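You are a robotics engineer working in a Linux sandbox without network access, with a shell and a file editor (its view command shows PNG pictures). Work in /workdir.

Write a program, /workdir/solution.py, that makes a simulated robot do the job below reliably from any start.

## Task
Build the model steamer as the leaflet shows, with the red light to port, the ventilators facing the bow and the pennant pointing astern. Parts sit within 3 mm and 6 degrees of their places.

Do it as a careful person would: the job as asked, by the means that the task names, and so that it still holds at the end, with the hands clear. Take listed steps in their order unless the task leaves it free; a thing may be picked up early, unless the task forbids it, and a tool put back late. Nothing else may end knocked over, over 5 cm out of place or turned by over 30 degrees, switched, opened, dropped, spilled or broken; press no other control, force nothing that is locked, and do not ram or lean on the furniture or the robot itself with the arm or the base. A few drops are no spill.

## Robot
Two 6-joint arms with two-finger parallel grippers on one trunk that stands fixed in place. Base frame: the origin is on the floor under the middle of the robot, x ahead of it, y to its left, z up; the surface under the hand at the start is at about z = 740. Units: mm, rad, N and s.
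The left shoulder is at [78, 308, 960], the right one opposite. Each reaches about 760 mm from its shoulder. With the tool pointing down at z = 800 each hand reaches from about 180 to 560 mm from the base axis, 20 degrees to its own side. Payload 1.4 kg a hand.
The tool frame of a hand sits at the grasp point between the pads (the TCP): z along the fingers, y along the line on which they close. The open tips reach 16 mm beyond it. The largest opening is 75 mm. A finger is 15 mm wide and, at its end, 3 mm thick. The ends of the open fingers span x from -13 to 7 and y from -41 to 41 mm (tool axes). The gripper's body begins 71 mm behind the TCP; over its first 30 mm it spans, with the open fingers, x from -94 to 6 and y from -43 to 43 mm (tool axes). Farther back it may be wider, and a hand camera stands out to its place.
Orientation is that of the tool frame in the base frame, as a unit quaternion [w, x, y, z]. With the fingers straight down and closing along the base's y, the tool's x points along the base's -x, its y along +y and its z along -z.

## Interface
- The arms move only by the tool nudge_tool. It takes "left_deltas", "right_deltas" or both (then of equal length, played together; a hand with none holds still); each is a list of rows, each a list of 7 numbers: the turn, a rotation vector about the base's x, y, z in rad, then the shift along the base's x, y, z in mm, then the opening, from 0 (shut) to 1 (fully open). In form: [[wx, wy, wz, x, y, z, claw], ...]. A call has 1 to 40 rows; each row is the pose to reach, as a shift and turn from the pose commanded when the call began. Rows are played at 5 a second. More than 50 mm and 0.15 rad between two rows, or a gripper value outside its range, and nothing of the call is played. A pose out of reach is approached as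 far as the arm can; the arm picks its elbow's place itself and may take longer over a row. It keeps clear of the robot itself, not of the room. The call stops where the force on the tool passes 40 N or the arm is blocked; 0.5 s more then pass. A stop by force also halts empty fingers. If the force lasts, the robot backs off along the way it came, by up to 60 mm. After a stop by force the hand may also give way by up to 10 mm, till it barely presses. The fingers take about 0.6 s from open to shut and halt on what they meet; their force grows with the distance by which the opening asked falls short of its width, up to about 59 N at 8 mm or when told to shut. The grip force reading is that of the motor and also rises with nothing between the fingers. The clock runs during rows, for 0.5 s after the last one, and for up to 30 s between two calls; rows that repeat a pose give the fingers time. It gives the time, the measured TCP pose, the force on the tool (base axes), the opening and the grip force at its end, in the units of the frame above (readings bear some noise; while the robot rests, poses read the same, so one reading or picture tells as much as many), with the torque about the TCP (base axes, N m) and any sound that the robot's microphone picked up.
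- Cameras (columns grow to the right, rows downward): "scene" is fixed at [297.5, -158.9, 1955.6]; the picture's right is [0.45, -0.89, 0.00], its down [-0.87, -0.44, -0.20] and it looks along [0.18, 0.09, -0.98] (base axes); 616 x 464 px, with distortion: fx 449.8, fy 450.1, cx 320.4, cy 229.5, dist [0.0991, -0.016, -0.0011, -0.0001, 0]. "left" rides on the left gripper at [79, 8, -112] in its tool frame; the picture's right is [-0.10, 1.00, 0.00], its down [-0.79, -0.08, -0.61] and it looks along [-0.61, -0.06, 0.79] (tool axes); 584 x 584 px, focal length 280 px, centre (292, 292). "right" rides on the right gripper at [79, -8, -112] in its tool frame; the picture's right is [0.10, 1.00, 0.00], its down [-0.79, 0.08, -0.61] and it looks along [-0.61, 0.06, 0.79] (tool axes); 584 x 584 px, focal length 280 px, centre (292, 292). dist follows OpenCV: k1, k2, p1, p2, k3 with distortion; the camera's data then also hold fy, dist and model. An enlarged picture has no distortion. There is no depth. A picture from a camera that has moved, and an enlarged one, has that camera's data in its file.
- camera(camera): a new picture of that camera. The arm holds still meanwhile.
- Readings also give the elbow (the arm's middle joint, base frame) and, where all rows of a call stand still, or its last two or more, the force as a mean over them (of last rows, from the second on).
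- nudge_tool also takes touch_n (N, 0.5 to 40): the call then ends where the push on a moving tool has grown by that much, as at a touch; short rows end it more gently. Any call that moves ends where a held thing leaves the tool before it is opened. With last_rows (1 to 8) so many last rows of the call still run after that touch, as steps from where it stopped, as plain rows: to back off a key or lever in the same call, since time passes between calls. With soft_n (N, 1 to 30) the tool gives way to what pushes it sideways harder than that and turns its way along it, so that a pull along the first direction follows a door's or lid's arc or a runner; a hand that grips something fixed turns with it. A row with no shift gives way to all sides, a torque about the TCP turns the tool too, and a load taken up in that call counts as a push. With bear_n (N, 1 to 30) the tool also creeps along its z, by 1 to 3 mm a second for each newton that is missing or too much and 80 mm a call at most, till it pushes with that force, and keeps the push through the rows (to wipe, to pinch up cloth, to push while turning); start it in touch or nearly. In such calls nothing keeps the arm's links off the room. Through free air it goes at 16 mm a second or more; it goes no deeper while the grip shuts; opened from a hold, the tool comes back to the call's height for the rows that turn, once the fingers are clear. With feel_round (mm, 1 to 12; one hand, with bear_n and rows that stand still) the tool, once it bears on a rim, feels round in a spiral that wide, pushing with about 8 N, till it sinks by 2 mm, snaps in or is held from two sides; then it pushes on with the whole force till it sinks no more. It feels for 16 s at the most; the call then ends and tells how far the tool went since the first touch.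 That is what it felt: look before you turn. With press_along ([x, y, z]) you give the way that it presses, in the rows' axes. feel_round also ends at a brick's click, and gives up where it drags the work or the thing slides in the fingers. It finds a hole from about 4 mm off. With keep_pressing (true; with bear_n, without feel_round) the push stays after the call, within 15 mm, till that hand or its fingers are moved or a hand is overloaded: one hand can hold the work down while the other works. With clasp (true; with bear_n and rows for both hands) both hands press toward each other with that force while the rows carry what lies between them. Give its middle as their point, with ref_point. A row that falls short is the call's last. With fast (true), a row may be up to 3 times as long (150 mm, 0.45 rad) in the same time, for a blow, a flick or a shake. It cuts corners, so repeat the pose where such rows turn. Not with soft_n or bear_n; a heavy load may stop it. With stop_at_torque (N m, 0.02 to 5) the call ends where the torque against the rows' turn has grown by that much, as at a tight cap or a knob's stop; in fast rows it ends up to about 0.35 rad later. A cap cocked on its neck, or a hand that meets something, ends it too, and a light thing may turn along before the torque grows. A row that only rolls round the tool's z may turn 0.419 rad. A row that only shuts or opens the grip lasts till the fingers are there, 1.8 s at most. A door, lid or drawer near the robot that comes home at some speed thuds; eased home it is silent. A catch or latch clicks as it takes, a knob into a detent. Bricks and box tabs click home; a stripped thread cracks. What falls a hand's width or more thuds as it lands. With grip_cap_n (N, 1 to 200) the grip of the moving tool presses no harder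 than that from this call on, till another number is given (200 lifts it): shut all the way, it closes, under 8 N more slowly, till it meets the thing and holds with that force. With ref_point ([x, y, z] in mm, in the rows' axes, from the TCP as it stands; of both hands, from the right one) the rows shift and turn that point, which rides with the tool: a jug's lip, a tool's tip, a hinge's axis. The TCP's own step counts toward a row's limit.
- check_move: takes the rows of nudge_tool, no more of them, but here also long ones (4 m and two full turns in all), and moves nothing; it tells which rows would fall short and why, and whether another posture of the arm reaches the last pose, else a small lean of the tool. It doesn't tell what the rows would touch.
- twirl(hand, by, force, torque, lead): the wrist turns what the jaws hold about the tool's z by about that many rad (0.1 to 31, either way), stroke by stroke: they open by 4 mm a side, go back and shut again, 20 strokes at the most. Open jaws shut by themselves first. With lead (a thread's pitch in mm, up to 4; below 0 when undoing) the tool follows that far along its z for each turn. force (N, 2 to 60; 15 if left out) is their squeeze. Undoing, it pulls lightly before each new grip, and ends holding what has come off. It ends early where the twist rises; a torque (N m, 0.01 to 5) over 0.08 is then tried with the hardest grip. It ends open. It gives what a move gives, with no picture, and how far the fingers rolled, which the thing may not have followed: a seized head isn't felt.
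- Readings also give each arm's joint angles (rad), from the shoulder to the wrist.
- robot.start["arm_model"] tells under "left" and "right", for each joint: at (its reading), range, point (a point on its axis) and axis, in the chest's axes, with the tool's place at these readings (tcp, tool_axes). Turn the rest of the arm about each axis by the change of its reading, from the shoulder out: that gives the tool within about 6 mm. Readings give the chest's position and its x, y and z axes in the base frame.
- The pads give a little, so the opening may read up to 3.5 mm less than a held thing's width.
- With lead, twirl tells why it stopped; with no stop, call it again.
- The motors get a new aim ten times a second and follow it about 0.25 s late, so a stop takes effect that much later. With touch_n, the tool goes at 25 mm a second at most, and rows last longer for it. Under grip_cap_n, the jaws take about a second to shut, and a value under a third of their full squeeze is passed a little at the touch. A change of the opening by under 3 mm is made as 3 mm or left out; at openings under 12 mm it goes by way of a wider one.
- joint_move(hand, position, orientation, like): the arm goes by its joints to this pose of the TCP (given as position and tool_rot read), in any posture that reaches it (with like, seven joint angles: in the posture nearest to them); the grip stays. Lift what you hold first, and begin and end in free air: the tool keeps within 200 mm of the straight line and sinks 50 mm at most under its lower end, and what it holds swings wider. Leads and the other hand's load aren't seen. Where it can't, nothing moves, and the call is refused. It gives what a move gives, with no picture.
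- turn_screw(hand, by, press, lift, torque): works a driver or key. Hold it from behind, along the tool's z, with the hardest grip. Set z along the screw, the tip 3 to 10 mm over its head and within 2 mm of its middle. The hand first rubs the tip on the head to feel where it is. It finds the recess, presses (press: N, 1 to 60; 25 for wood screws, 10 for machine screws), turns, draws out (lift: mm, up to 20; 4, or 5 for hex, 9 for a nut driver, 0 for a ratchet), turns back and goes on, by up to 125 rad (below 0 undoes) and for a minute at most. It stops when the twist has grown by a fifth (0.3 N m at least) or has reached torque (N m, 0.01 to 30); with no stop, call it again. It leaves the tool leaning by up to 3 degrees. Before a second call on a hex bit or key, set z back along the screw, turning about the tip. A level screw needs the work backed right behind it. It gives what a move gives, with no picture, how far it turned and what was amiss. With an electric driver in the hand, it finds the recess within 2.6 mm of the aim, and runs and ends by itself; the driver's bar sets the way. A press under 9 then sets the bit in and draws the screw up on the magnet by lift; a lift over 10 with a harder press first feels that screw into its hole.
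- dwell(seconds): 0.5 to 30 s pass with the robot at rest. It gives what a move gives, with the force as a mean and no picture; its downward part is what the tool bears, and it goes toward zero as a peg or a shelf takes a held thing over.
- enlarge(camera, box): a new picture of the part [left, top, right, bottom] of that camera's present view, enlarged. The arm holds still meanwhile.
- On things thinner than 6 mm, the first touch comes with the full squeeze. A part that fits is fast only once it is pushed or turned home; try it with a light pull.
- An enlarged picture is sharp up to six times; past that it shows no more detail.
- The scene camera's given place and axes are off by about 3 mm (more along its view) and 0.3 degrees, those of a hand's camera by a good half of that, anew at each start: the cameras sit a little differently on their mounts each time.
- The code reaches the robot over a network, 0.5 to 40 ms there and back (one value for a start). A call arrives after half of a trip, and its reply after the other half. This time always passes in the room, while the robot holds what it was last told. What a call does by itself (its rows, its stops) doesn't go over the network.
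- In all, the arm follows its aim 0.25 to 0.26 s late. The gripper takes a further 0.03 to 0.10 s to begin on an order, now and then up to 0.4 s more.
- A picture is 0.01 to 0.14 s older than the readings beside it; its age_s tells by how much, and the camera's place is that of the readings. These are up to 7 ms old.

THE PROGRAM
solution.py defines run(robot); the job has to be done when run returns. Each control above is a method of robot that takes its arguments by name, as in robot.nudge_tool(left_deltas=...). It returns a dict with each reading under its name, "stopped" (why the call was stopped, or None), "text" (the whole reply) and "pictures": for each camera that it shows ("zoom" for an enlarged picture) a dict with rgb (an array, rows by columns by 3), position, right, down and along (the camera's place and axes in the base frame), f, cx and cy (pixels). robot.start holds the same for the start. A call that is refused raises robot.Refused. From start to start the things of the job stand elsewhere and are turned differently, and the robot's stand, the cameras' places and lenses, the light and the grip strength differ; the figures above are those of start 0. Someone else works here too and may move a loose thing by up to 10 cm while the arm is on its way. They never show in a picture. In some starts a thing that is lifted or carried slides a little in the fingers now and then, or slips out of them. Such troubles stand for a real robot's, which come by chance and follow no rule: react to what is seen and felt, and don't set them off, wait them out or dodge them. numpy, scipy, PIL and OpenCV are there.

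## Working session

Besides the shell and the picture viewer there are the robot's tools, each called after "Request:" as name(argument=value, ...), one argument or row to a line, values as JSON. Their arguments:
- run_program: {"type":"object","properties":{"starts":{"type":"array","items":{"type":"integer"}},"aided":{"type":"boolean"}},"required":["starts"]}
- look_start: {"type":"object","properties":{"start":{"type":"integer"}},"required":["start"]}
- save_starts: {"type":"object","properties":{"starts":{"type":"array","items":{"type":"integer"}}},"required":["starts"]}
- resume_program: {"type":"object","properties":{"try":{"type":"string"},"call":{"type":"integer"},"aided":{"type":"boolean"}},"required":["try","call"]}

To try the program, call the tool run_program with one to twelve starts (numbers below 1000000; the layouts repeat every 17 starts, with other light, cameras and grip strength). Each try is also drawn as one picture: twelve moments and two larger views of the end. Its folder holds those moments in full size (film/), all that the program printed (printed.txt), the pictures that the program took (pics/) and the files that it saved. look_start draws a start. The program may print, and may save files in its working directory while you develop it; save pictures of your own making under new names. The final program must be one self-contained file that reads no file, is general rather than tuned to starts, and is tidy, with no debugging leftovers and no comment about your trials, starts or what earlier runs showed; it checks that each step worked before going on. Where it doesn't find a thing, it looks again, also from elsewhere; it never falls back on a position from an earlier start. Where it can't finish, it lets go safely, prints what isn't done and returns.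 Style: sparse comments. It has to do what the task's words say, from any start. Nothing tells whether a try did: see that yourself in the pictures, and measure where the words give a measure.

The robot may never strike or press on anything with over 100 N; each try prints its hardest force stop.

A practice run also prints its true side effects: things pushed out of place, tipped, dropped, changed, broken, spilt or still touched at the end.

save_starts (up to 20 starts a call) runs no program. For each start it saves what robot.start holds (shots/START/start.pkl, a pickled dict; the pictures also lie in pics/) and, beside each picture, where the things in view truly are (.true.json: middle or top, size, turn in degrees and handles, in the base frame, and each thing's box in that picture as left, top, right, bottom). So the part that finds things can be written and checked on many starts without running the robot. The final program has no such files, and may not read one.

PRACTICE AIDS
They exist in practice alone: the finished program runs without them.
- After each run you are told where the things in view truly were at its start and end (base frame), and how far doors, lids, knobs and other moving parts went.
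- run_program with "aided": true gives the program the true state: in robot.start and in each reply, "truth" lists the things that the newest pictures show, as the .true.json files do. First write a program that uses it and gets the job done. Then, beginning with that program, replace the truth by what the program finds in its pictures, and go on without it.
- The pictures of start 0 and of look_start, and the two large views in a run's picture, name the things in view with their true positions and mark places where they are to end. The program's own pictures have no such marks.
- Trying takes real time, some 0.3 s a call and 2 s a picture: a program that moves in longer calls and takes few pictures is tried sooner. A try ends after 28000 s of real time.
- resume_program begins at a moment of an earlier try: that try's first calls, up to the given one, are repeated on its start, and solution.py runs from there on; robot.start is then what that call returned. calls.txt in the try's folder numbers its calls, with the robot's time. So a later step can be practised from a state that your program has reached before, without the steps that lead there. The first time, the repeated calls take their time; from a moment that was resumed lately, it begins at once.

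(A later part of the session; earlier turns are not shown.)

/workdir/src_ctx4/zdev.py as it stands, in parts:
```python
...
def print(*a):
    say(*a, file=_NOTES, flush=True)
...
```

```bash
cd /workdir; cat src/k_act.py
```

```text
# ---------------------------------------------------------------- taking and setting a part


def look(site, arm, point, radius):
    """A close picture of a point, after a wide one unless the arm has stood still since it found itself."""
    if arm.oriented:
        return [arm.zoom(point, radius)]
    pics = [arm.shoot(), arm.zoom(point, radius)]
    orient(site, arm, pics)
    return pics


def carrier_fit(site, arm, pic, carrier, point):
    """Fits what carries a part to a picture; gives the fit, if it is good, and the carrier's own doubt."""
    shape, T = carrier
    own = (vague(0.1, 0.2) if shape is site.slipway else vague(1, (2, 2, 0.4)) if shape is site.kinds['foremast'].shape
           else vague((0.3, 0.3, 1), (0.5, 0.5, 0.25)))
    fit = sight(arm, [pic], [carrier], point, own, [body for body in site.blockers() if body[0] is not shape], 2.5)
    mark('carrier', hand=arm.hand, support=fit.support, count=fit.count, x=motion(fit.move, point))  #D
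    return fit if fit.support > 0.3 and fit.count > 20 else None, own


def look_by(site, arm, carrier, point, radius):
    """A close picture in which the carrier shows where it is believed to be; an empty list if it does not show."""
    stale, pic = arm.oriented, look(site, arm, point, radius)[-1]
    fit, _ = carrier_fit(site, arm, pic, carrier, point)
    if fit:
        pic.T = inv(fit.move) @ pic.T
    elif stale:
        arm.oriented = False
        return look_by(site, arm, carrier, point, radius)
    return [pic] if fit or arm.oriented else []


def at_rest(kind, T, ground):
    """The nearest pose in which the part lies flat on the ground, if there is one."""
    ups = np.vstack([kind.same[:, :3, :3] @ rest[2, :3] for rest in kind.rests]) @ T[:3, :3].T
    up = ups[ups[:, 2].argmax()]
    turn = rotmat(unit(np.cross(up, UP)) * math.acos(min(1.0, up[2])))
    flat = laid(kind, (turn @ T[:3, :3])[None], apply(T, kind.shape.centre)[:2], ground)[0]
    return flat if up[2] > 0.9 and abs(apply(flat - T, kind.shape.centre)[2]) < 8 else None


def stances(site, part, T, ground):
    """Ways in which a part near a pose can really stand: the pose, a pivot, the doubt about that, and how likely it is."""
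    middle, flat = apply(T, part.shape.centre), at_rest(part.kind, T, ground)
    found = [(T, middle, vague(4, 2.5), -0.08 if uneven(part.kind, T, ground) else -0.22)]
    if flat is not None:
        found.append((flat, middle, vague((0.2, 0.2, 6), (2.5, 2.5, 0.2)), 0.0))
    for socket, lead, owner in site.sockets(part.name):
        if norm((socket - T)[:3, 3]) < 12 and T[2, 2] > 0.9:
            pivot = socket[:3, 3] + UP * lead / 2
            found.append((pose(socket[:3, 3], rz(yaw_of(T))), pivot, vague((1, 1, 6), (0.4, 0.4, 0.3)), 0.03))
            if part.name == 'flagstaff' != owner:
                lean = leaning_in(socket, math.atan2(T[1, 2], T[0, 2]))
                leant = lean @ pose(socket[:3, 3], rz(yaw_of(inv(lean) @ T)))
                found.append((leant, pivot, vague((1.5, 1.5, 10), (0.8, 0.8, 0.4), leant[:3, :3]), 0.05))
    return found


def refit(site, arm, pics, part):
    """Finds a loose part afresh near where it was; if it is not there, it is struck off."""
    site.parts.remove(part)
    ground, views = site.room(surveyed=True), [View(site, pic) for pic in (pics[-1], *part.witness)]
    middle, eye, blockers = part.middle(), pics[-1].T[:3, 3], site.blockers()
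    for view in views:
        view.cover([(p.shape, p.T) for p in site.lying()])
    upright = standing(site, views, part.name, part.T[:3, 3])
    starts = [part.T, *upright, *guesses(site, views, part.kind, middle, middle - eye, ground)]
    best = max(refined(site, views, part.name, starts), key=lambda find: (find.sure, find.score))
    found = min(best.T @ part.kind.same, key=lambda T: norm(T[:3, :3] - part.T[:3, :3]))
    options = [(T, pivot, own, bonus + extra) for near, extra in [(part.T, 0.04)] + [(found, 0.0)] * bool(best.sure) + [(T, 0.0) for T in upright if part.kind.spins]
               for T, pivot, own, bonus in stances(site, part, near, ground)]
    fits = [sight(arm, pics + part.witness, [(part.shape, T)], pivot, own, blockers, 2.5, **ONE_PART) for T, pivot, own, _ in options]
    most = max(1, *[fit.count for fit in fits])
    fit, (T, pivot, own, _) = max(zip(fits, options), key=lambda both: both[0].support * (both[0].count / most) ** 0.3 + both[1][3])
    mark('refit', name=part.name, sure=best.sure, fits=[(f.support, f.count, o[3]) for f, o in zip(fits, options)], support=fit.support)  #D
    if fit.support < (0.4 if best.sure else 0.55) or fit.count < 15:
        note('  refit', best.sure, round(fit.support, 2), fit.count)  #D
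        site.strike_off(part)
        raise Trouble(f'the {part.name} is not where it was')
    part.T = accept(arm, pics, fit, pivot, own) @ T
    site.parts.append(part)


def spin_of(part, T, pivot):
    """A degree's turn about the part's own axis, if it can turn so on its seat and that shows."""
    return np.r_[T[:3, 2], np.cross(T[:3, 2], pivot - T[:3, 3])] * DEG * part.kind.spins


def held_fits(site, arm, pics):
    """Fits of the held part to its own hand's pictures, the likeliest first; each says how unlikely its slide is."""
    part, hand = arm.held, arm.pose()
    T, R, pivot = hand @ arm.grip, hand[:3, :3], apply(hand, (0, 0, 8))
    axes, blockers = np.kron(np.eye(2), R), site.blockers([part])
    down, pitch, roll = np.r_[0, 0, 0, unit(R[:, 1] * R[2, 1] - UP)], np.r_[R[:, 1], 0, 0, 0] * DEG, np.r_[R[:, 2], 0, 0, 0] * DEG
    spin = spin_of(part, T, pivot)
    firm = axes @ arm.grip_doubt @ axes.T + vague(0.5, 0.25) + np.outer(spin, spin)
    slid = firm + vague((2, 5, 2), (1.5, 0.3, 1.5), R) + 9 * np.outer(down, down) + 100 * np.outer(spin, spin)
    astray = firm + vague((15, 25, 15), (7, 1, 7), R)
    turn = min(6, 3 / norm(apply(T, part.shape.points) - pivot, axis=1).max() / DEG)

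    def fitted(doubt, odds, start, reach=2.0):
        fit = align(pics, [(part.shape, T)], pivot, np.linalg.inv(doubt), blockers, reach, start, **ONE_PART)
        x = motion(fit.move, pivot)
        fit.cost, fit.doubt = odds + x @ np.linalg.solve(doubt, x) / 2, axes.T @ np.linalg.solve(np.eye(6) + doubt @ fit.info, doubt) @ axes
        fit.odds = odds  #D
        return fit
    starts = [*[k * down for k in (-3, 0, 3, 7)], *[k * turn * pitch for k in (-2, -1, 1, 2)], *[k * spin for k in (-24, -10, 10, 24) if spin.any()]]
    fits = [fitted(firm, 0, None), *[fitted(slid, 3, start) for start in starts]]
    most = max(fit.count for fit in fits)
    if max(fit.support for fit in fits) < 0.55 and fits[0].count > 50:
        starts = [a * pitch + k * down for a in (-45, -30, -18, -9, 0, 9, 18, 30, 45) for k in (-6, 0, 6, 12)]
        starts += [a * pitch + b * roll for a in (-15, 0, 15) for b in (-35, -18, 18, 35)]
        fits += [fitted(astray, 6, start, 3.0) for start in starts]
    for fit in fits:
        fit.score = 30 * fit.support * min(1, fit.count / max(most, 60)) ** 0.5 * min(1, fits[0].count / 100) - fit.cost
    return sorted(fits, key=lambda fit: -fit.score), fits[0]


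def fit_from_aside(site, arm, T, pics):
    """Corrects by the other hand's picture what a held part's own camera sees badly: its distance, pitch and spin."""
    part, hand = arm.held, arm.pose()
    pivot, bodies, blockers = apply(hand, (0, 0, 8)), [(part.shape, T)], site.blockers([part])
    ways = np.array([np.r_[0, 0, 0, unit(pivot - arm.camera()[:3, 3])], np.r_[hand[:3, 1], 0, 0, 0] * DEG, spin_of(part, T, pivot)])

    def fitted(doubts, odds, start):
        prior = np.linalg.inv(vague(0.5, 0.4) + ways.T @ np.diag(np.square(doubts)) @ ways)
        fit = align(pics, bodies, pivot, prior, blockers, 1.8, start, **ONE_PART)
        fit.cost = odds + motion(fit.move, pivot) @ prior @ motion(fit.move, pivot) / 2
        return fit
    fits = [fitted((2, 1.5, 3), 0, k * ways[0]) for k in (0, -2.5, 2.5, -5, 5)]
    if part.name in RACK_HOLES or part.kind.spins:
        grid = itertools.product(range(-9, 10), np.arange(-21, 22, 1.5), range(-40, 41, 8) if part.kind.spins else [0])
        starts = best_moves(pics[0], bodies, pivot, blockers, np.array(list(grid)) @ ways, 12, 7)
        fits += [fitted((4, 8, 16), 2.5, start) for start in starts]
    for fit in fits:
        fit.score = 30 * fit.support * min(1, fit.count / max(fits[0].count, 1)) ** 0.5 - fit.cost
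    return max(fits, key=lambda fit: fit.score)


def find_held(site, arm, pics, aside=()):
    """Measures how the held part sits in the fingers; it is taken to have slid only where the pictures clearly say so."""
    T = arm.pose() @ arm.grip
    fits, firm = held_fits(site, arm, pics)
    fit, side = fits[0], None
    if aside:
        some = [firm] if fit is firm and fit.support > 0.55 else [firm, *[other for other in fits[:5] if other is not firm]]
        sides = [fit_from_aside(site, arm, other.move @ T, aside) for other in some]
        weight = min(1, sides[0].count / 80)
        fit, side = max(zip(some, sides), key=lambda both: both[0].score + weight * both[1].score * min(1, both[1].count / max(sides[0].count, 1)))
        mark('aside', name=arm.held.name, support=side.support, count=side.count, x=motion(side.move, T[:3, 3]), overruled=fit is not fits[0])  #D
    confirmed = side is not None and side.support > 0.45 and side.count > 15
    x = motion(fit.move, apply(arm.pose(), (0, 0, 8))); R = arm.pose()[:3, :3]  #D
    mark('held', name=arm.held.name, support=fit.support, count=fit.count, x=np.r_[R.T @ x[:3] / DEG, R.T @ x[3:]], odds=fit.odds, first=firm.support)  #D
    if fit.support < 0.33 and fit.count > 30 and not confirmed:
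        note('  held?', round(fit.support, 2), fit.count)  #D
        return False
    arm.held.T = (side.move if confirmed else np.eye(4)) @ fit.move @ T
    arm.grip, arm.grip_doubt = inv(arm.pose()) @ arm.held.T, fit.doubt
    return True


def tolerance(turn, shift, R=np.eye(3)):
    """Scales an error so that these degrees and mm along the axes R count as one."""
    return np.kron(np.eye(2), R.T) / np.r_[np.broadcast_to(turn, 3) * DEG, np.broadcast_to(shift, 3)][:, None]


def exceeds(A, B, degrees, mm):
    change = gap(A, B)
    return norm(change[:3]) > degrees * DEG or norm(change[3:]) > mm


def let_go(arm, opening):
    if arm.held:
        arm.held.T, arm.held.refusals, arm.held = arm.pose() @ arm.grip, 0, None
    arm.play([arm.aim], opening)
    arm.glide(arm.pose() @ pose((0, 0, -BACK)))


def lift(site, arm, rise):
    """Lifts the part just gripped and looks at it; one that jams in a deep hole is not pulled hard."""
    start, shape = arm.pose(), arm.held.shape
    if rise > 20:
        arm.glide(shifted(start, UP * 20))
        if (arm.pose() - start)[2, 3] < 6:
            return False
    arm.glide(shifted(start, UP * (rise + HOVER)))
    middle = apply(arm.pose() @ arm.grip, shape.centre)
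    return find_held(site, arm, [arm.shoot(), arm.zoom(middle, max(30, shape.radius))]) or rise >= 5


def pick(site, move, step):
    """Takes the part, unless a close look shows that it lies otherwise than planned, or is home already."""
    arm, part = move.arm, move.part
    planned, rise = move.start.T @ move.grasp, move.start.station.lead
    site.travel(arm, arm.solve(planned @ pose((0, 0, -BACK))), site.room(), move.start.opening)
    refit(site, arm, look(site, arm, part.middle(), max(40, 1.15 * part.shape.radius)), part)
    truth(site, part, 'lying')  #D
    if home_already(site, arm, part, step):
        return
    T = part.T @ move.start.turn @ move.grasp
    slack = np.clip(move.start.free / 2, 2.5, 6) * (1 + part.changes / 2)
    if exceeds(planned, T, 1.5 * slack, slack) or leeway(arm.solve(T)) < 0:
        note('  changed', gap(planned, T) / (DEG, DEG, DEG, 1, 1, 1))  #D
        part.changes += 1
        return
    part.changes, part.witness, spare = 0, [], (move.start.opening - move.width) / 2
    for back, within in ((24, (3, min(spare / 2, 2.5), 6)), (0, (1.8, min(spare / 1.5, 2.5), 1.8))):
        arm.glide(T @ pose((0, 0, -back)))
        arm.trim(np.eye(4), T @ pose((0, 0, -back)), tolerance(2.5, within, T[:3, :3]), 6)
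    if move.width < 12 and part.T[2, 2] < 0.5:
        over = apply(arm.pose(), site.hand.corners(arm.width))[:, 2].min() - apply(part.T, part.shape.points)[:, 2].min()
        arm.follow([arm.lowered(np.clip(over + 1, 0.1, 4))], 2.5, free=False)
    off = gap(np.eye(4), inv(T) @ arm.pose())
    if norm(off[3:]) > 5:
        let_go(arm, None)
        raise Trouble(f'the fingers did not get round the {part.name}')
    leaning = abs(move.grasp[2, 1]) > 0.08 and abs(T[2, 1]) > 0.08
    arm.play([arm.aim], 0, grip_cap_n=30 if leaning else 200)
    mark('pick', name=part.name, off=np.r_[off[:3] / DEG, off[3:]], width=arm.width, expected=move.width, lean=T[2, 1])  #D
    if arm.width < max(2.5, 0.6 * move.width - 2) or arm.width > move.width + 5:
        note('  width', arm.width)  #D
        let_go(arm, move.start.opening)
        raise Trouble(f'the {part.name} is not between the fingers')
    off = gap(np.eye(4), inv(T) @ arm.pose()) * (0, 1, 0, 1, 0, 1)
    part.T = part.T @ move.start.turn
    arm.held, arm.grip = part, inv(move.grasp @ pose(off[3:], rotmat(off[:3])))
    arm.grip_doubt, before = vague((1.5, 2.5, 1.5), (1.2, 0.5, 1.2)), arm.pose()
    arm.grasp = move.grasp
    if not lift(site, arm, rise):
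        arm.follow([arm.solve(before)], 8.0, free=False)
        let_go(arm, move.start.opening)
        raise Trouble(f'the {part.name} sticks, or cannot be made out in the fingers')


def aim_at(site, arm, station, goal):
    """Looks at the held part and at what is to carry it; gives the part's goal as now seen."""
    part = arm.held
    foot = apply(arm.pose(), arm.grip[:3, 3])
    top = min(part.shape.high[2], 80 if part.name in RACK_HOLES else 45)
    radius = max(38, norm(part.shape.high[:2]) + 12, (norm(foot - goal[:3, 3]) + top) / 2 + 8)
    middle = (goal[:3, 3] + foot + top * UP) / 2
    pics = look(site, arm, middle, radius)
    if not station.lead:
        find_held(site, arm, pics)
        return goal
    shape, T = site.carrier(station.step) if station.step is not None else (site.slipway, site.ship)
    entry = goal[:3, 3] + UP * station.lead
    fit, own = carrier_fit(site, arm, pics[-1], (shape, T), entry)
    if not fit and not arm.oriented:
        raise Trouble('the ship cannot be made out')
    move = accept(arm, pics, fit, entry, own) if fit else np.eye(4)
    if not find_held(site, arm, pics, look_by(site, arm.mate.onlooker(), (shape, move @ T), middle, min(radius, 60))):
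        raise Trouble(f'the {part.name} cannot be made out in the fingers')
    return pose(goal[:3, 3] + apply(move, entry) - entry, move[:3, :3] @ goal[:3, :3])


class Search:
    """Where the seat may really lie, about the place where it was seen."""

    def __init__(self, ray):
        self.spots = np.mgrid[-6:6.1:0.5, -6:6.1:0.5].reshape(2, -1).T
        along = self.spots @ ray
        self.chance = (1 + (along / 2.2) ** 2 + ((self.spots ** 2).sum(1) - along ** 2) / 1.7 ** 2) ** -2.5
        self.catch = np.exp(-(norm(self.spots[:, None] - self.spots, axis=2) / 1.7) ** 2)

    def best(self):
        return np.r_[self.spots[(self.catch @ self.chance).argmax()], 0]

    def missed(self, spot):
        self.chance *= 1 - 0.8 * np.exp(-(norm(self.spots - spot, axis=1) / 1.4) ** 4)


def insert(site, move, planned):
    """Brings the held part onto its pegs or into its hole; where it rests on them, it lifts and tries beside."""
    arm, kind, station = move.arm, move.part.kind, move.goal.station
    lead, grip, goal, search = station.lead, arm.grip, planned, None
    spin = 20 if kind.round else 50 / kind.pegs_apart if kind.pegs_apart else 1.5
    yielding = lead >= 20 and not kind.pegs_apart

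    def foot():
        return apply(arm.pose(), arm.grip[:3, 3])

    def height():
        return foot()[2] - goal[2, 3]

    def entered(depth, within):
        return height() < lead - depth and norm((foot() - goal[:3, 3])[:2]) < within
    for attempt in range(10):
        if attempt % 3 == 0 or exceeds(grip, arm.grip, 4, 5):
            arm.glide(shifted(goal, UP * (lead + 9)) @ inv(arm.grip))
            goal = aim_at(site, arm, station, planned)
        if exceeds(grip, arm.grip, 7, 9):
            arm.glide(shifted(arm.pose(), UP * HOVER))
            return False
        search = search or Search(unit((goal - arm.camera())[:2, 3]))
        if height() < lead + 3:
            arm.follow([arm.lowered(height() - lead - 8)], 4.0)
        slope = arm.jacobian(foot())[3:, 1]
        slope /= slope[2]
        within = tolerance((2, 2, spin), (0.7, 0.7, 4))
        within[3:5, 5] = -slope[:2] / 0.7
        n = site.robot.n  #D
        arm.trim(arm.grip, shifted(goal, UP * (lead - 1) + slope * 9 + search.best()), within, 8)
        landing = (foot() - goal[:3, 3] - slope * (height() - lead + 1))[:2]
        e0, n = gap(goal, arm.pose() @ arm.grip), site.robot.n - n  #D
        truth(site, move.part, 'hover', arm)  #D
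        arm.press(arm.lowered(height() - lead + 7), foot(), 2.0, 1.6 if attempt else 0.8)
        e1 = gap(goal, arm.pose() @ arm.grip)  #D
        mark('peck', name=move.part.name, step=station.step, attempt=attempt, lead=lead, aside=search.best(), landing=landing, e0=e0, e1=e1, trims=n, q=arm.q, goal=goal)  #D
        note(f'  peck {attempt} n{n} lead {lead} land', landing.round(1), 'rot', (e0[:3] / DEG).round(1), f'h {e0[5]:.0f} ->', e1[3:].round(1))  #D
        if entered(2.5, 7 if yielding else 5) or yielding and entered(9, 14):
            x, y = goal[:2, 3] + landing if yielding else foot()[:2]
            for _ in range(2 + int(lead / 20)):
                q = arm.solve(pose((x, y, goal[2, 3] + max(station.drop - 1, height() - 15)), goal[:3, :3]) @ inv(arm.grip))
                if height() > station.drop + 3 and leeway(q) > -4:
                    arm.press(q, foot(), 1.5, 0.8)
            e3 = gap(goal, arm.pose() @ arm.grip)  #D
            deep = yielding and height() < lead - 9
            goal = aim_at(site, arm, station, planned)
            note(f'  in drop {station.drop} h {e3[5]:.1f} seen', (gap(goal, arm.pose() @ arm.grip) / (DEG, DEG, DEG, 1, 1, 1)).round(1))  #D
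            if entered(9, 11) if deep else entered(3.6, 3) and tilt_of(arm.pose() @ arm.grip) < 12 * DEG:
                return True
            arm.glide(shifted(arm.pose(), UP * (lead + 9 - height())))
        search.missed(landing)
    move.part.refusals += 1
    raise Trouble(f'the {move.part.name} does not go home')


def fit_to_seat(site, pics, part, T, lead):
    """Fits a part from beginnings on its seat T, raised, leaning and turned."""
    foot, blockers = T[:3, 3], site.blockers([part])
    prior = spread((1.5, 1.5, 1.5 if part.kind.pegs_apart else 8), (0.8, 0.8, 3))
    starts = [np.zeros(6), *[np.r_[0, 0, 0, UP * h] for h in (3, min(6, lead), min(12, lead))]]
    starts += [np.r_[UP * a * DEG, 0, 0, 0] for a in (-120, -65, -30, -12, 12, 30, 65, 120, 175) if part.kind.spins]
    starts += [np.r_[rz(a * DEG)[0] * 1.7 * DEG, 0, 0, 0] for a in range(0, 360, 60) if part.name in RACK_HOLES]
    starts += [motion(part.T @ inv(T), foot)] * part.kind.spins
    fits = [align(pics, [(part.shape, T)], foot, prior, blockers, 2.0, start, **ONE_PART) for start in starts]
    return max(fits, key=lambda fit: fit.support * fit.count ** 0.25 * (1.06 if fit is fits[0] else 1))


def measure(site, arm, part, step):
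    """Fits a part to its seat in a picture from each hand; gives the seat, the fit and how far off the part is."""
    T = min(site.seat(step) @ part.kind.same, key=lambda T: norm(T[:3, :3] - part.T[:3, :3]))
    middle = apply(T, part.shape.centre)
    pics = [pic for eye in (arm, arm.mate.onlooker()) for pic in look_by(site, eye, site.carrier(step), middle, max(38, 1.1 * part.shape.radius))]
    if not pics:
        raise Trouble('the ship cannot be made out')
    fit = fit_to_seat(site, pics + part.witness, part, T, LEAFLET[step][4])
    off = motion(fit.move, T[:3, 3])
    mark('seated', name=part.name, step=step, support=fit.support, count=fit.count, off=off, cams=[pic.T for pic in pics], T=T)  #D
    note(f'  seated {part.name} sup {fit.support:.2f} n {fit.count} v{len(pics)}', (off / (DEG, DEG, DEG, 1, 1, 1)).round(1))  #D
    return T, fit, max(norm(off[3:]) / 2.3, norm(off[:2]) / (4.5 * DEG), abs(off[2]) / (4 * DEG) * (not part.kind.round))


def seated(site, arm, part, step):
    """Tells whether a part is seen home on its seat and turned the right way, and notes that."""
    T, fit, off = measure(site, arm, part, step)
    clear = fit.support > 0.36 and fit.count > 15
    part.T, part.step = (T, step) if clear and off < 1 else (fit.move @ T if clear else part.T, None)
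    part.witness *= part.step is None
    note('  NOT home') if part.step is None else 0  #D
    return part.step is not None


def home_already(site, arm, part, step):
    near = part.name == LEAFLET[step][0] and not exceeds(part.T, site.seat(step), 25 if part.kind.spins else 360, 3)
    return near and seated(site, arm, part, step)


def look_down(site, part, step):
    """Finds the flagstaff from above, where its lean and its pennant show best, and keeps that picture for the pick."""
    arm, room = min(site.arms, key=lambda arm: norm(part.middle() - arm.foot[:3, 3])), site.room()
    site.park(arm.mate, WATCHING)
    site.travel(arm, site.viewpoint(arm, part.middle(), 180, room, 10), room)
    pics = look(site, arm, part.middle(), 70)
    refit(site, arm, pics, part)
    note('  from above', apply(inv(site.ship), part.T[:3, 3]), f'lean {tilt_of(part.T) / DEG:.0f} yaw {yaw_of(inv(site.ship) @ part.T) / DEG:.0f}', site.robot.n)  #D
    if not home_already(site, arm, part, step):
        part.witness = pics[-1:] * arm.oriented


def place(site, move):
    """Carries the held part to the move's goal and leaves it there, unless it has slid and needs a new plan."""
    arm, part, station = move.arm, move.part, move.goal.station
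    planned, grip = move.goal.T @ move.grasp @ arm.grip, arm.grip
    site.travel(arm, arm.solve(shifted(planned, UP * (station.lead + HOVER)) @ inv(arm.grip)), site.room())
    goal = aim_at(site, arm, station, planned)
    if exceeds(grip, arm.grip, 3, 3.5):
        note('  slid', gap(grip, arm.grip) / (DEG, DEG, DEG, 1, 1, 1))  #D
        return
    if not station.lead:
        arm.glide(shifted(goal, UP * 5) @ inv(arm.grip))
        arm.trim(arm.grip, shifted(goal, UP * 5), tolerance((2, 2, 5), (3, 3, 2.5)), 4)
        arm.follow([arm.lowered(gap(goal, arm.pose() @ arm.grip)[5] + 2.5)], 2.5, free=False)
    elif not insert(site, move, planned):
        return
    let_go(arm, move.goal.opening)
    if station.step is None:
        site.stopovers[part.name] += 1
        part.T = shifted(station.after.T @ move.goal.turn, (part.T - goal)[:3, 3] * (1, 1, 0) * (not station.lead))
    else:
        part.T = move.goal.T
        if part.name != 'flagstaff':
            seated(site, arm, part, station.step)
        truth(site, part, 'placed')  #D
```

```bash
cd /workdir; export OMP_NUM_THREADS=1 OPENBLAS_NUM_THREADS=1; cat nf.py; echo; grep -n "" runs/024_start82/notes.txt | sed -n 60,110p | cut -c1-200; sed -n 450,462p runs/024_start82/calls.txt | cut -c1-250
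```

```text
"notes, without the lines of steps that went smoothly; nf.py RUNDIR [FROM TO]"
import sys,re
L=[l.rstrip() for l in open(f'runs/{sys.argv[1]}/notes.txt')]
a,b=(int(sys.argv[2]),int(sys.argv[3])) if len(sys.argv)>2 else (-1,99)
groups=[[]];cur=-1;ids=[-1]
for l in L:
    m=re.match(r'STEP (\d+)',l)
    if m and int(m[1])!=cur: cur=int(m[1]);groups.append([]);ids.append(cur)
    groups[-1].append(re.sub(r'\s+',' ',re.sub(r'np.float64\(([^)]*)\)',r'\1',l)).replace('[ ','[').replace('. ',' ').replace('.]',']').replace('truth-belief','T-B'))
ok=[]
for k,g in zip(ids,groups):
    if not a<=k<=b: continue
    t='\n'.join(g)
    if k>=0 and not re.search('TROUBLE|False|NOT|peck [2-9]|NO PLAN|STOP|Error|INSPECT|missing',t) and 'seated' in t and t.count('slid')<2:
        ok.append(f"{k}:{t.count(' pick ')}/{t.count('peck')}"+' '.join(l[:70] for l in g if 'T-B placed' in l));continue
    if ok: print('ok',*ok);ok=[]
    last=[]
    for l in g:
        if l in last[-3:]: continue
        last.append(l);print(l[:125].replace('nudge_tool stopped in ','').replace('the commanded pose is now',''))
if ok: print('ok',*ok)

60:  peck 0 n3 lead 8 land [0.1 0.1] rot [0.8 0.3 0.8] h 14 -> [ 0.3 -0.6  0.1]
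61:  in drop 3 h 0.1 seen [ 0.4  1.4  0.6  0.4 -0.2  0.5]
62:  seated red light sup 0.82 n 96 v2 [-0.2  0.  -1.7  0.3 -0.6  0. ]
63:STEP 9 n 378 pick green light r w13 t37>36 ln0 e71/83 fr12/8 c3
64:STEP 9 n 389 hold green light r w13 t37>37 ln-0 e84/84 fr8/8 c3
65:  peck 0 n1 lead 8 land [-0.7  0.1] rot [ 0.4  0.6 -0.1] h 17 -> [-0.6  0.1  0.3]
66:  in drop 3 h 0.3 seen [-0.5  1.7 -0.3 -0.1 -0.5  0.2]
67:  seated green light sup 0.79 n 335 v2 [-0.1  0.4 -1.9 -0.  -0.4  0.2]
68:STEP 10 n 408 pick binnacle l w15 t4>6 ln0 e72/71 fr15/15 c7 ->[ -15. -240.    0.]t0
69:STEP 10 n 420 hold binnacle l w14 t5>5 ln-0 e72/72 fr17/17 c0 ->[ -15. -240.    0.]t0
70:STEP 10 n 429 pick binnacle r w15 t36>36 ln0 e131/66 fr9/12 c3
71:STEP 10 n 440 hold binnacle r w14 t36>36 ln-0 e66/66 fr12/12 c1
72:  peck 0 n1 lead 8 land [0.5 0.1] rot [-0.  -0.4  1. ] h 16 -> [2.6 1.1 7.7]
73:  peck 1 n1 lead 8 land [-0.5 -0.2] rot [-0.2  0.2  1.1] h 14 -> [-0.1 -0.9  2.6]
74:  in drop 3 h 2.6 seen [-1.   1.3  0.7 -0.9 -0.8  2.3]
75:  seated binnacle sup 0.70 n 196 v2 [-0.1  0.4 -0.5  0.1  0.1 -0.2]
76:STEP 11 n 462 pick capstan r w22 t36>36 ln0 e59/78 fr15/20 c2
77:STEP 11 n 472 hold capstan r w21 t36>36 ln-0 e77/77 fr19/19 c1
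78:  peck 0 n1 lead 10.3 land [-0.6 -0.1] rot [ 0.2 -0.4  0.1] h 17 -> [-0.1 -0.4  0.3]
79:  in drop 0.0 h 0.3 seen [-0.5  0.3  0.  -0.3 -0.1  0.1]
80:  seated capstan sup 0.83 n 165 v2 [-0.  -0.3 -0.4 -0.3 -0.1  0.1]
81:STEP 12 n 491 pick hatch cover l w47 t31>31 ln-6 e37/52 fr8/14 c9
82:STEP 12 n 501 hold hatch cover l w47 t30>30 ln-6 e52/52 fr6/6 c6
83:  lost? 0.38 6 0.43
84:  lost? 0.36 2 0.39
85:  peck 0 n1 lead 6.6 land [ 0.5 -0.3] rot [-0.3 -0.6 -0.1] h 12 -> [-0.5 -0.4 -0.2]
86:  lost? 0.35 2 0.35
87:  orient 0.35 1065 2 False
88:  in drop 1.5999999999999996 h -0.2 seen [-0.3  0.3 -0.  -0.2  0.1 -0.1]
89:  lost? 0.39 3 0.37
90:  seated hatch cover sup 0.91 n 475 v2 [ 0.4  0.1  0.  -0.3  0.2  0. ]
91:STEP 13 n 523 pick hatch cover r w47 t25>25 ln6 e78/55 fr9/12 c5
92:STEP 13 n 533 hold hatch cover r w47 t24>24 ln6 e56/56 fr12/12 c2
93:  lost? 0.49 10 0.5
94:  peck 0 n3 lead 6.6 land [ 0.2 -0.1] rot [ 0.9 -0.1  0. ] h 13 -> [0.8 0.8 0.9]
95:  lost? 0.49 3 0.51
96:  in drop 0.0 h 0.9 seen [ 0.8  0.9 -0.   0.4  0.3  0.1]
97:  seated hatch cover sup 0.93 n 471 v2 [ 0.1  0.2 -0.1  0.  -0.   0. ]
98:STEP 14 n 557 pick stern cabin l w29 t30>31 ln-6 e79/72 fr8/20 c5
99:STEP 14 n 567 hold stern cabin l w28 t30>30 ln-4 e71/71 fr20/20 c0
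100:  peck 0 n2 lead 8.3 land [ 0.5 -0.2] rot [-0.7 -0.3 -0.5] h 16 -> [ 2.7 -0.5 10. ]
101:  peck 1 n3 lead 8.3 land [-0.2  0.3] rot [-0.9  0.1  0.1] h 17 -> [0.3 0.4 3.2]
102:  in drop 0.0 h 1.7 seen [-0.8 -0.6 -0.1  0.4  0.4  1.3]
103:  seated stern cabin sup 0.80 n 396 v2 [ 0.1  0.4 -0.5  0.4  0.3 -0.2]
104:STEP 15 n 594 pick foremast r w10 t36>36 ln0 e105/69 fr20/20 c1
105:STEP 15 n 605 hold foremast r w10 t36>36 ln1 e70/70 fr20/20 c0
106:  peck 0 n1 lead 22 land [0.  0.4] rot [ 0.5 -0.2 -0.2] h 31 -> [-1.1 -0.5 10.8]
107:  in drop 0.0 h -0.0 seen [ 0.3 -0.6  0.1  0.3  0.2 -0.3]
108:  seated foremast sup 0.60 n 323 v2 [-0.   0.3  0.  -0.3 -0.2 -0.3]
109:STEP 16 n 628 pick mainmast l w10 t54>54 ln0 e57/71 fr20/18 c5
110:STEP 16 n 641 hold mainmast l w10 t54>54 ln0 e71/71 fr16/16 c3
450 703.5 s nudge_tool
451 708.0 s nudge_tool
452 709.8 s nudge_tool
453 711.1 s nudge_tool
454 715.4 s nudge_tool
455 715.4 s camera
456 715.5 s enlarge
457 716.2 s enlarge
458 717.3 s nudge_tool
459 720.5 s nudge_tool
460 720.5 s camera
461 720.5 s enlarge
462 721.3 s enlarge
```

```bash
cd /workdir; export OMP_NUM_THREADS=1 OPENBLAS_NUM_THREADS=1; cat t89.py; cat t79.py; cat t52.py; cat dev.py
```

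```text
"true place of seated parts over time: t89 RUN NAME.."
import pickle,numpy as np,sys,math
log=pickle.load(open('runs/'+sys.argv[1]+'/log.pkl','rb'))
last={}
for e in log:
    if e['call']=='mark' or 'truth' not in e['r']: continue
    for t in e['r']['truth']:
        if t['name'] in sys.argv[2:]:
            v=(tuple(t['centre']),t['yaw'],t['tilt'])
            if last.get(t['name'],(0,0))[0]!=v: print(last.get(t['name'],(0,0))[1],'-',e['n'],t['name'],*v)
            last[t['name']]=(v,e['n'])
"calls: t79 RUN A B"
from dev import *
log=pickle.load(open('runs/'+sys.argv[1]+'/log.pkl','rb'));A,B=map(int,sys.argv[2:4]);out=[]
for e in log:
    if e['call']=='mark':
        if A<=e['at']<=B and e['tag'] in('peck','seated','pick','refit'): out.append(f"<{e['tag']}>")
    elif A<=e['n']<=B:
        k=e['kw'];h=next((h for h in('left','right') if h+'_deltas' in k),None)
        out.append(f"{e['n']}:"+(f"{h[0]}[{len(k[h+'_deltas'])}r {np.round(k[h+'_deltas'][-1][3:6],1).tolist()} w{e['r'][h+'_grip_width']:.0f}]" if h else e['call'][:3]+'-'+k.get('camera',' ')[0]))
print(*out)
"events: parts that moved while not held"
import pickle,numpy as np,sys,math
for d in sys.argv[1:]:
  log=pickle.load(open(d+'/log.pkl','rb'))
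  known=[];prev={}
  for e in log:
    if e['call']=='mark' or 'truth' not in e['r']: continue
    prev.update(e['r']);r=prev;now=[]
    for t in r['truth']:
        c=np.array(t['centre'],float);same=[k for k in known if k['name']==t['name'] and not any(k is n for n in now)]
        k=min(same,key=lambda k:math.dist(k['c'],c),default=None)
        twin=t['name'] in('lifeboat','hatch cover','cowl ventilator')
        near=[h for h in('left','right') if h+'_position' in r and math.dist(r[h+'_position'],c)<75 and r[h+'_grasp_force']>3]
        if k is None or (twin and len([k for k in known if k['name']==t['name']])<2 and math.dist(k['c'],c)>25 and not near and not k['held']):
            k=dict(name=t['name'],c=c,tilt=t['tilt'],held=False,n=e['n']);known.append(k)
        elif not near and not k['held'] and (math.dist(k['c'],c)>4 or abs(k['tilt']-t['tilt'])>8):
            print(d[-7:],k['n'],'-',e['n'],t['name'],k['c'],'->',c,'tilt',t['tilt'])
        k.update(c=c,tilt=t['tilt'],held=bool(near),n=e['n']);now.append(k)
import sys,json,pickle,glob,os,time
import numpy as np
from types import SimpleNamespace as NS
np.set_printoptions(suppress=True,precision=2,linewidth=190)
for f in sorted(glob.glob('src/[a-y]_*.py')): exec(compile(open(f).read(),f,'exec'))
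from mont import mont
note=print
def mark(*a,**k): pass
def watch(s): pass
def truth(*a,**k): pass
def survey_truth(s): pass
def loaddata(f):
    d=json.load(open(f.replace('.png','.json')));d['rgb']=cv2.imread(f)[...,::-1];return d
def loadpic(f):
    p=Picture(loaddata(f));p.file=f;return p
def draw(pic,bodies,blockers=(),flip=True,scale=1,label=None):
    im=(255*(np.clip(pic.rgb[...,::-1],0,255)/255.)**.75).astype('u1').copy()
    if scale!=1: im=cv2.resize(im,None,fx=scale,fy=scale,interpolation=cv2.INTER_CUBIC)
    bs=[(b[0],b[1],0.0) for b in bodies]
    for k,(s,T,_) in enumerate(bs):
        _,P,uv,n,d=outline(pic,s,T,[*bs[:k],*bs[k+1:],*blockers],spacing=4/scale,most=2500)
        for u in uv: cv2.circle(im,tuple(np.round(((u+.5)*scale-.5)*16).astype(int)),12,(255,0,255),-1,cv2.LINE_AA,4)
    if flip: im=im[::-1,::-1].copy()
    if label: cv2.putText(im,label,(5,22),0,.7,(0,255,255),2)
    return im
def loadlog(d):
    log=pickle.load(open(d+'/log.pkl','rb'))
    fs=sorted([p for p in glob.glob(d+'/pics/*.png') if not os.path.basename(p).startswith('000_')],key=lambda p:int(os.path.basename(p).split('_')[0]))
    es=[e for e in log if e['pics']]
    if len(fs)!=len(es): print('picture count differs',len(fs),len(es))
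    for e,f in zip(es,fs): e['file']=f
    return log
def survey_dir(s): return f'runs/{"010" if s<9 else "011"}_start{s}'
def start_of(s): return pickle.load(open(f'shots/{s}/start.pkl','rb'))
NAMES={'long saloon':'saloon','brass binnacle':'binnacle','red side light':'red light','green side light':'green light','cowl ventilator':'ventilator','lookout barrel':'lamp'}
def true_part(site,t):
    name=NAMES.get(t['name'],t['name'])
    if name not in site.kinds: return None
    k=site.kinds[name];R=rz(t['yaw']*DEG)
    p=Part(name,k,pose(np.array(t['centre'])-R@k.shape.centre,R));p.tilt=t['tilt'];p.centre=np.array(t['centre']);return p
def load_views(site,s):
    V=pickle.load(open(f'views/{s}.pkl','rb'));site.ship=V['ship'];fix=V['ship']@inv(V['true'])
    truth=[p for p in (true_part(site,t) for t in pickle.load(open('truth.pkl','rb'))[s]) if p]
    for p in truth: p.T=fix@p.T;p.centre=apply(fix,p.centre)
    for v in V['views']:
        v['pics']=[loadpic(f) for f in v['files']]
        for p in v['pics']: p.T=v['T']
        v['hands']=[]
        if v['hand']:
            for p in v['pics']: p.hand=site.hand.bodies(inv(p.T)@v['tool'],v['width'],1.2)
    return V['views'],truth

import hashlib
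_fg=find_grasps
def find_grasps(kind,hand):
    key=hashlib.md5((open('src/f_hand.py').read().split('class Grasps')[1]+repr((kind.shape.points.sum(),kind.pinch_at.tolist(),list(kind.pinch_turns),list(kind.leans),kind.widest,hand.body.points.sum()))).encode()).hexdigest()
    f=f'/tmp/g_{key}.pkl'
    if os.path.exists(f): return pickle.load(open(f,'rb'))
    g=_fg(kind,hand);pickle.dump(g,open(f,'wb'));return g

def restore(site,snap):
    site.ship,site.scene,site.surveyed=snap['ship'],snap['scene'],snap['surveyed'];site.parts=[];site.mislaid=[]
    for n,T,step in snap['parts']:
        p=Part(n,site.kinds[n],T.copy());p.step=step;site.parts.append(p)
    for a,d in zip(site.arms,snap['arms']):
        for k,v in d.items(): setattr(a,k,v.copy() if hasattr(v,'copy') else v)
        a.held=None if d['held'] is None else site.parts[d['held']]
def moment(site,log,n):
    """state and pictures of the look that holds call n"""
    es=[e for e in log if e['call']!='mark'];i=next(k for k,e in enumerate(es) if e['n']==n)
    while not es[i]['pics']: i-=1
    while es[i]['call']=='enlarge' and es[i-1]['pics']: i-=1
    restore(site,es[i]['snap']);arm=site.arms[es[i]['kw']['camera']=='right'];fs=[es[i]['file']];i+=1
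    while i<len(es) and es[i]['call']=='enlarge': fs.append(es[i]['file']);i+=1
    return arm,[arm.mount_picture(loadpic(f)) for f in fs]
def bench(site,c,key='snap'):
    restore(site,c[key]);arm=site.arms[c['hand']=='right'];return arm,[arm.mount_picture(loadpic(f)) for f in c['files']]
def cases(pat='*'): return [c for f in sorted(glob.glob(f'bench/{pat}.pkl')) for c in pickle.load(open(f,'rb'))]
def versus(c,part,T):
    "truth less belief: centre, yaw, tilt"
    mid=apply(T,part.shape.centre);ts=[t for t in c['truth'] if t['name']==part.name]
    if not ts: return None
    t=min(ts,key=lambda t:norm(t['centre']-mid));n=len(part.kind.same)
    dy=0 if part.kind.round or t['tilt']>20 else wrap((t['yaw']+math.pi*(part.name=='flagstaff')-yaw_of(T))*n)/n/DEG
    return np.r_[t['centre']-mid,dy,t['tilt']-tilt_of(T)/DEG]

def replay_pics(site,run,A,B,log=None):
    "the oriented pictures of calls A..B, as survey and look_around had them; leaves the site as at the last one"
    log=log or loadlog('runs/'+run);es=[e for e in log if e['call']!='mark'];out=[];f=f'/tmp/rp_{run}_{A}_{B}.pkl'
    cache=pickle.load(open(f,'rb')) if os.path.exists(f) else {}
    heads=[e for e in es if A<=e['n']<=B and e['call']=='camera']
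    for e in heads:
        if e['kw']['camera']=='scene':
            zs=[x for x in es if e['n']<x['n']<=e['n']+3];nxt=next(x for x in es if x['n']>e['n']+3 and x['pics'])
            for z in zs:
                p=loadpic(z['file']);p.T=nxt['snap']['scene']@p.T;p.n=z['n'];out.append(p)
            continue
        arm,pics=moment(site,log,e['n'])
        if len(pics)>3:
            find_fingers(site,arm,[pics[0],pics[3]]) if e['n'] not in cache else 0;pics=pics[:3]
        if e['n'] not in cache:
            for p in pics: arm.mount_picture(p)
            orient(site,arm,pics);cache[e['n']]=(arm.error.copy(),arm.oriented)
        arm.error=cache[e['n']][0].copy()
        for k,p in enumerate(pics): arm.mount_picture(p);p.n=e['n']+k;out.append(p)
    pickle.dump(cache,open(f,'wb'));return out
```

```bash
cd /workdir; export OMP_NUM_THREADS=1 OPENBLAS_NUM_THREADS=1; python3 - <<'E'
import pickle,numpy as np
np.set_printoptions(suppress=True,precision=1,linewidth=200)
log=pickle.load(open('runs/024_start82/log.pkl','rb'))
for e in log:
    if e['call']=='mark' or not 441<=e['n']<=462: continue
    r=e['r']
    if 'truth' in r and e['pics']:
        print(e['n'],e['call'],e['kw'].get('camera'),[(t['name'][:7],t['centre'],t['tilt']) for t in r['truth'] if t['name'] in('lifeboat','boat deck','wheelhouse','red side light','binnacle','brass binnacle','hull','funnel')])
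    if e['call']=='nudge_tool':
        print(e['n'],{k:v for k,v in e['kw'].items() if 'deltas' not in k},r['right_position'],r['right_ft_force'],r.get('stopped'),r['text'][:200].replace('\n',' ') if 'text' in r else '')
E
cat t80.py; python3 t80.py 500 3 024_start82:447,448,449,455,456,457
```

```text
441 {} [575.9, -86.0, 949.3] [-4.4, -1.2, -2.0] None 
442 camera right [('boat de', [580.0, -25.0, 881.0], 0), ('wheelho', [579.0, -88.0, 887.0], 0), ('funnel', [580.0, -39.0, 917.0], 0), ('brass b', [579.0, -87.0, 935.0], 0), ('red sid', [620.0, -98.0, 877.0], 0), ('lifeboa', [542.0, 22.0, 879.0], 0), ('lifeboa', [618.0, 21.0, 879.0], 0)]
443 enlarge right [('boat de', [580.0, -25.0, 881.0], 0), ('wheelho', [579.0, -88.0, 887.0], 0), ('funnel', [580.0, -39.0, 917.0], 0), ('brass b', [579.0, -87.0, 935.0], 0), ('red sid', [620.0, -98.0, 877.0], 0), ('lifeboa', [542.0, 22.0, 879.0], 0), ('lifeboa', [618.0, 21.0, 879.0], 0)]
444 camera left [('boat de', [580.0, -25.0, 881.0], 0), ('wheelho', [579.0, -88.0, 887.0], 0), ('funnel', [580.0, -39.0, 917.0], 0), ('brass b', [579.0, -87.0, 935.0], 0), ('red sid', [620.0, -98.0, 877.0], 0), ('lifeboa', [542.0, 22.0, 879.0], 0), ('lifeboa', [618.0, 21.0, 879.0], 0)]
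445 enlarge left [('boat de', [580.0, -25.0, 881.0], 0), ('wheelho', [579.0, -88.0, 887.0], 0), ('funnel', [580.0, -39.0, 917.0], 0), ('brass b', [579.0, -87.0, 935.0], 0), ('red sid', [620.0, -98.0, 877.0], 0), ('lifeboa', [542.0, 22.0, 879.0], 0), ('lifeboa', [618.0, 21.0, 879.0], 0)]
446 {} [574.6, -87.6, 937.7] [2.6, 1.5, 1.5] None 
447 camera right [('boat de', [580.0, -25.0, 881.0], 0), ('wheelho', [579.0, -88.0, 887.0], 0), ('funnel', [580.0, -39.0, 917.0], 0), ('brass b', [578.0, -88.0, 923.0], 0), ('red sid', [620.0, -98.0, 877.0], 0), ('lifeboa', [542.0, 22.0, 879.0], 0), ('lifeboa', [618.0, 21.0, 879.0], 0)]
448 enlarge right [('boat de', [580.0, -25.0, 881.0], 0), ('wheelho', [579.0, -88.0, 887.0], 0), ('funnel', [580.0, -39.0, 917.0], 0), ('brass b', [578.0, -88.0, 923.0], 0), ('red sid', [620.0, -98.0, 877.0], 0), ('lifeboa', [542.0, 22.0, 879.0], 0), ('lifeboa', [618.0, 21.0, 879.0], 0)]
449 enlarge left [('boat de', [580.0, -25.0, 881.0], 0), ('wheelho', [579.0, -88.0, 887.0], 0), ('funnel', [580.0, -39.0, 917.0], 0), ('brass b', [578.0, -88.0, 923.0], 0), ('red sid', [620.0, -98.0, 877.0], 0), ('lifeboa', [542.0, 22.0, 879.0], 0), ('lifeboa', [618.0, 21.0, 879.0], 0)]
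450 {} [578.1, -86.4, 938.7] [-3.0, -0.8, -1.2] None 
451 {} [579.8, -85.7, 930.1] [-6.5, -2.3, -0.6] None 
452 {} [579.6, -85.5, 933.9] [2.0, 1.1, 0.3] None 
453 {} [577.1, -86.2, 936.4] [-2.1, -0.4, -1.9] None 
454 {} [577.4, -86.9, 925.0] [-2.5, -0.8, -1.4] None 
455 camera right [('boat de', [580.0, -25.0, 881.0], 0), ('wheelho', [580.0, -89.0, 887.0], 0), ('funnel', [580.0, -39.0, 917.0], 0), ('brass b', [580.0, -88.0, 910.0], 2), ('red sid', [620.0, -98.0, 877.0], 0), ('lifeboa', [542.0, 22.0, 879.0], 0), ('lifeboa', [618.0, 21.0, 879.0], 0)]
456 enlarge right [('boat de', [580.0, -25.0, 881.0], 0), ('wheelho', [580.0, -89.0, 887.0], 0), ('funnel', [580.0, -39.0, 917.0], 0), ('brass b', [580.0, -88.0, 910.0], 2), ('red sid', [620.0, -98.0, 877.0], 0), ('lifeboa', [542.0, 22.0, 879.0], 0), ('lifeboa', [618.0, 21.0, 879.0], 0)]
457 enlarge left [('boat de', [580.0, -25.0, 881.0], 0), ('wheelho', [580.0, -88.0, 887.0], 0), ('funnel', [580.0, -39.0, 917.0], 0), ('brass b', [580.0, -88.0, 910.0], 2), ('red sid', [622.0, -93.0, 881.0], 32), ('lifeboa', [539.0, 22.0, 882.0], 20), ('lifeboa', [614.0, 21.0, 883.0], 21)]
458 {} [577.3, -87.0, 924.9] [-0.5, 0.9, -1.4] None 
459 {} [557.2, -100.1, 964.2] [1.1, 0.6, 0.6] None 
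460 camera right [('boat de', [580.0, -25.0, 881.0], 0), ('wheelho', [580.0, -88.0, 887.0], 0), ('funnel', [580.0, -39.0, 917.0], 0), ('brass b', [580.0, -88.0, 908.0], 0), ('red sid', [622.0, -93.0, 881.0], 32), ('lifeboa', [539.0, 22.0, 882.0], 20), ('lifeboa', [614.0, 21.0, 883.0], 21)]
461 enlarge right [('boat de', [580.0, -25.0, 881.0], 0), ('wheelho', [580.0, -88.0, 887.0], 0), ('funnel', [580.0, -39.0, 917.0], 0), ('brass b', [580.0, -88.0, 908.0], 0), ('red sid', [622.0, -93.0, 881.0], 32), ('lifeboa', [539.0, 22.0, 882.0], 20), ('lifeboa', [614.0, 21.0, 883.0], 21)]
462 enlarge left [('boat de', [580.0, -25.0, 881.0], 0), ('wheelho', [580.0, -88.0, 887.0], 0), ('funnel', [580.0, -39.0, 917.0], 0), ('brass b', [580.0, -88.0, 908.0], 0), ('red sid', [622.0, -93.0, 881.0], 32), ('lifeboa', [539.0, 22.0, 882.0], 20), ('lifeboa', [614.0, 21.0, 883.0], 21)]
"raw pictures: t80 SIZE COLS RUN:N,N,.. ..."
from dev import *
ims=[]
for a in sys.argv[3:]:
    run,ns=a.split(':');log={e['n']:e for e in loadlog('runs/'+run) if e.get('file')}
    for n in ns.split(','):
        im=cv2.imread(log[int(n)]['file']);im=im if log[int(n)]['kw']['camera']=='scene' else im[::-1,::-1]
        im=cv2.resize((255*(im/255.)**.8).astype('u1'),(int(sys.argv[1]),)*2,interpolation=cv2.INTER_AREA);cv2.putText(im,f'{run[-2:]}:{n}',(5,22),0,.7,(0,255,255),2);ims.append(im)
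mont(ims,int(sys.argv[2]),'v/m.png',1.0)
```

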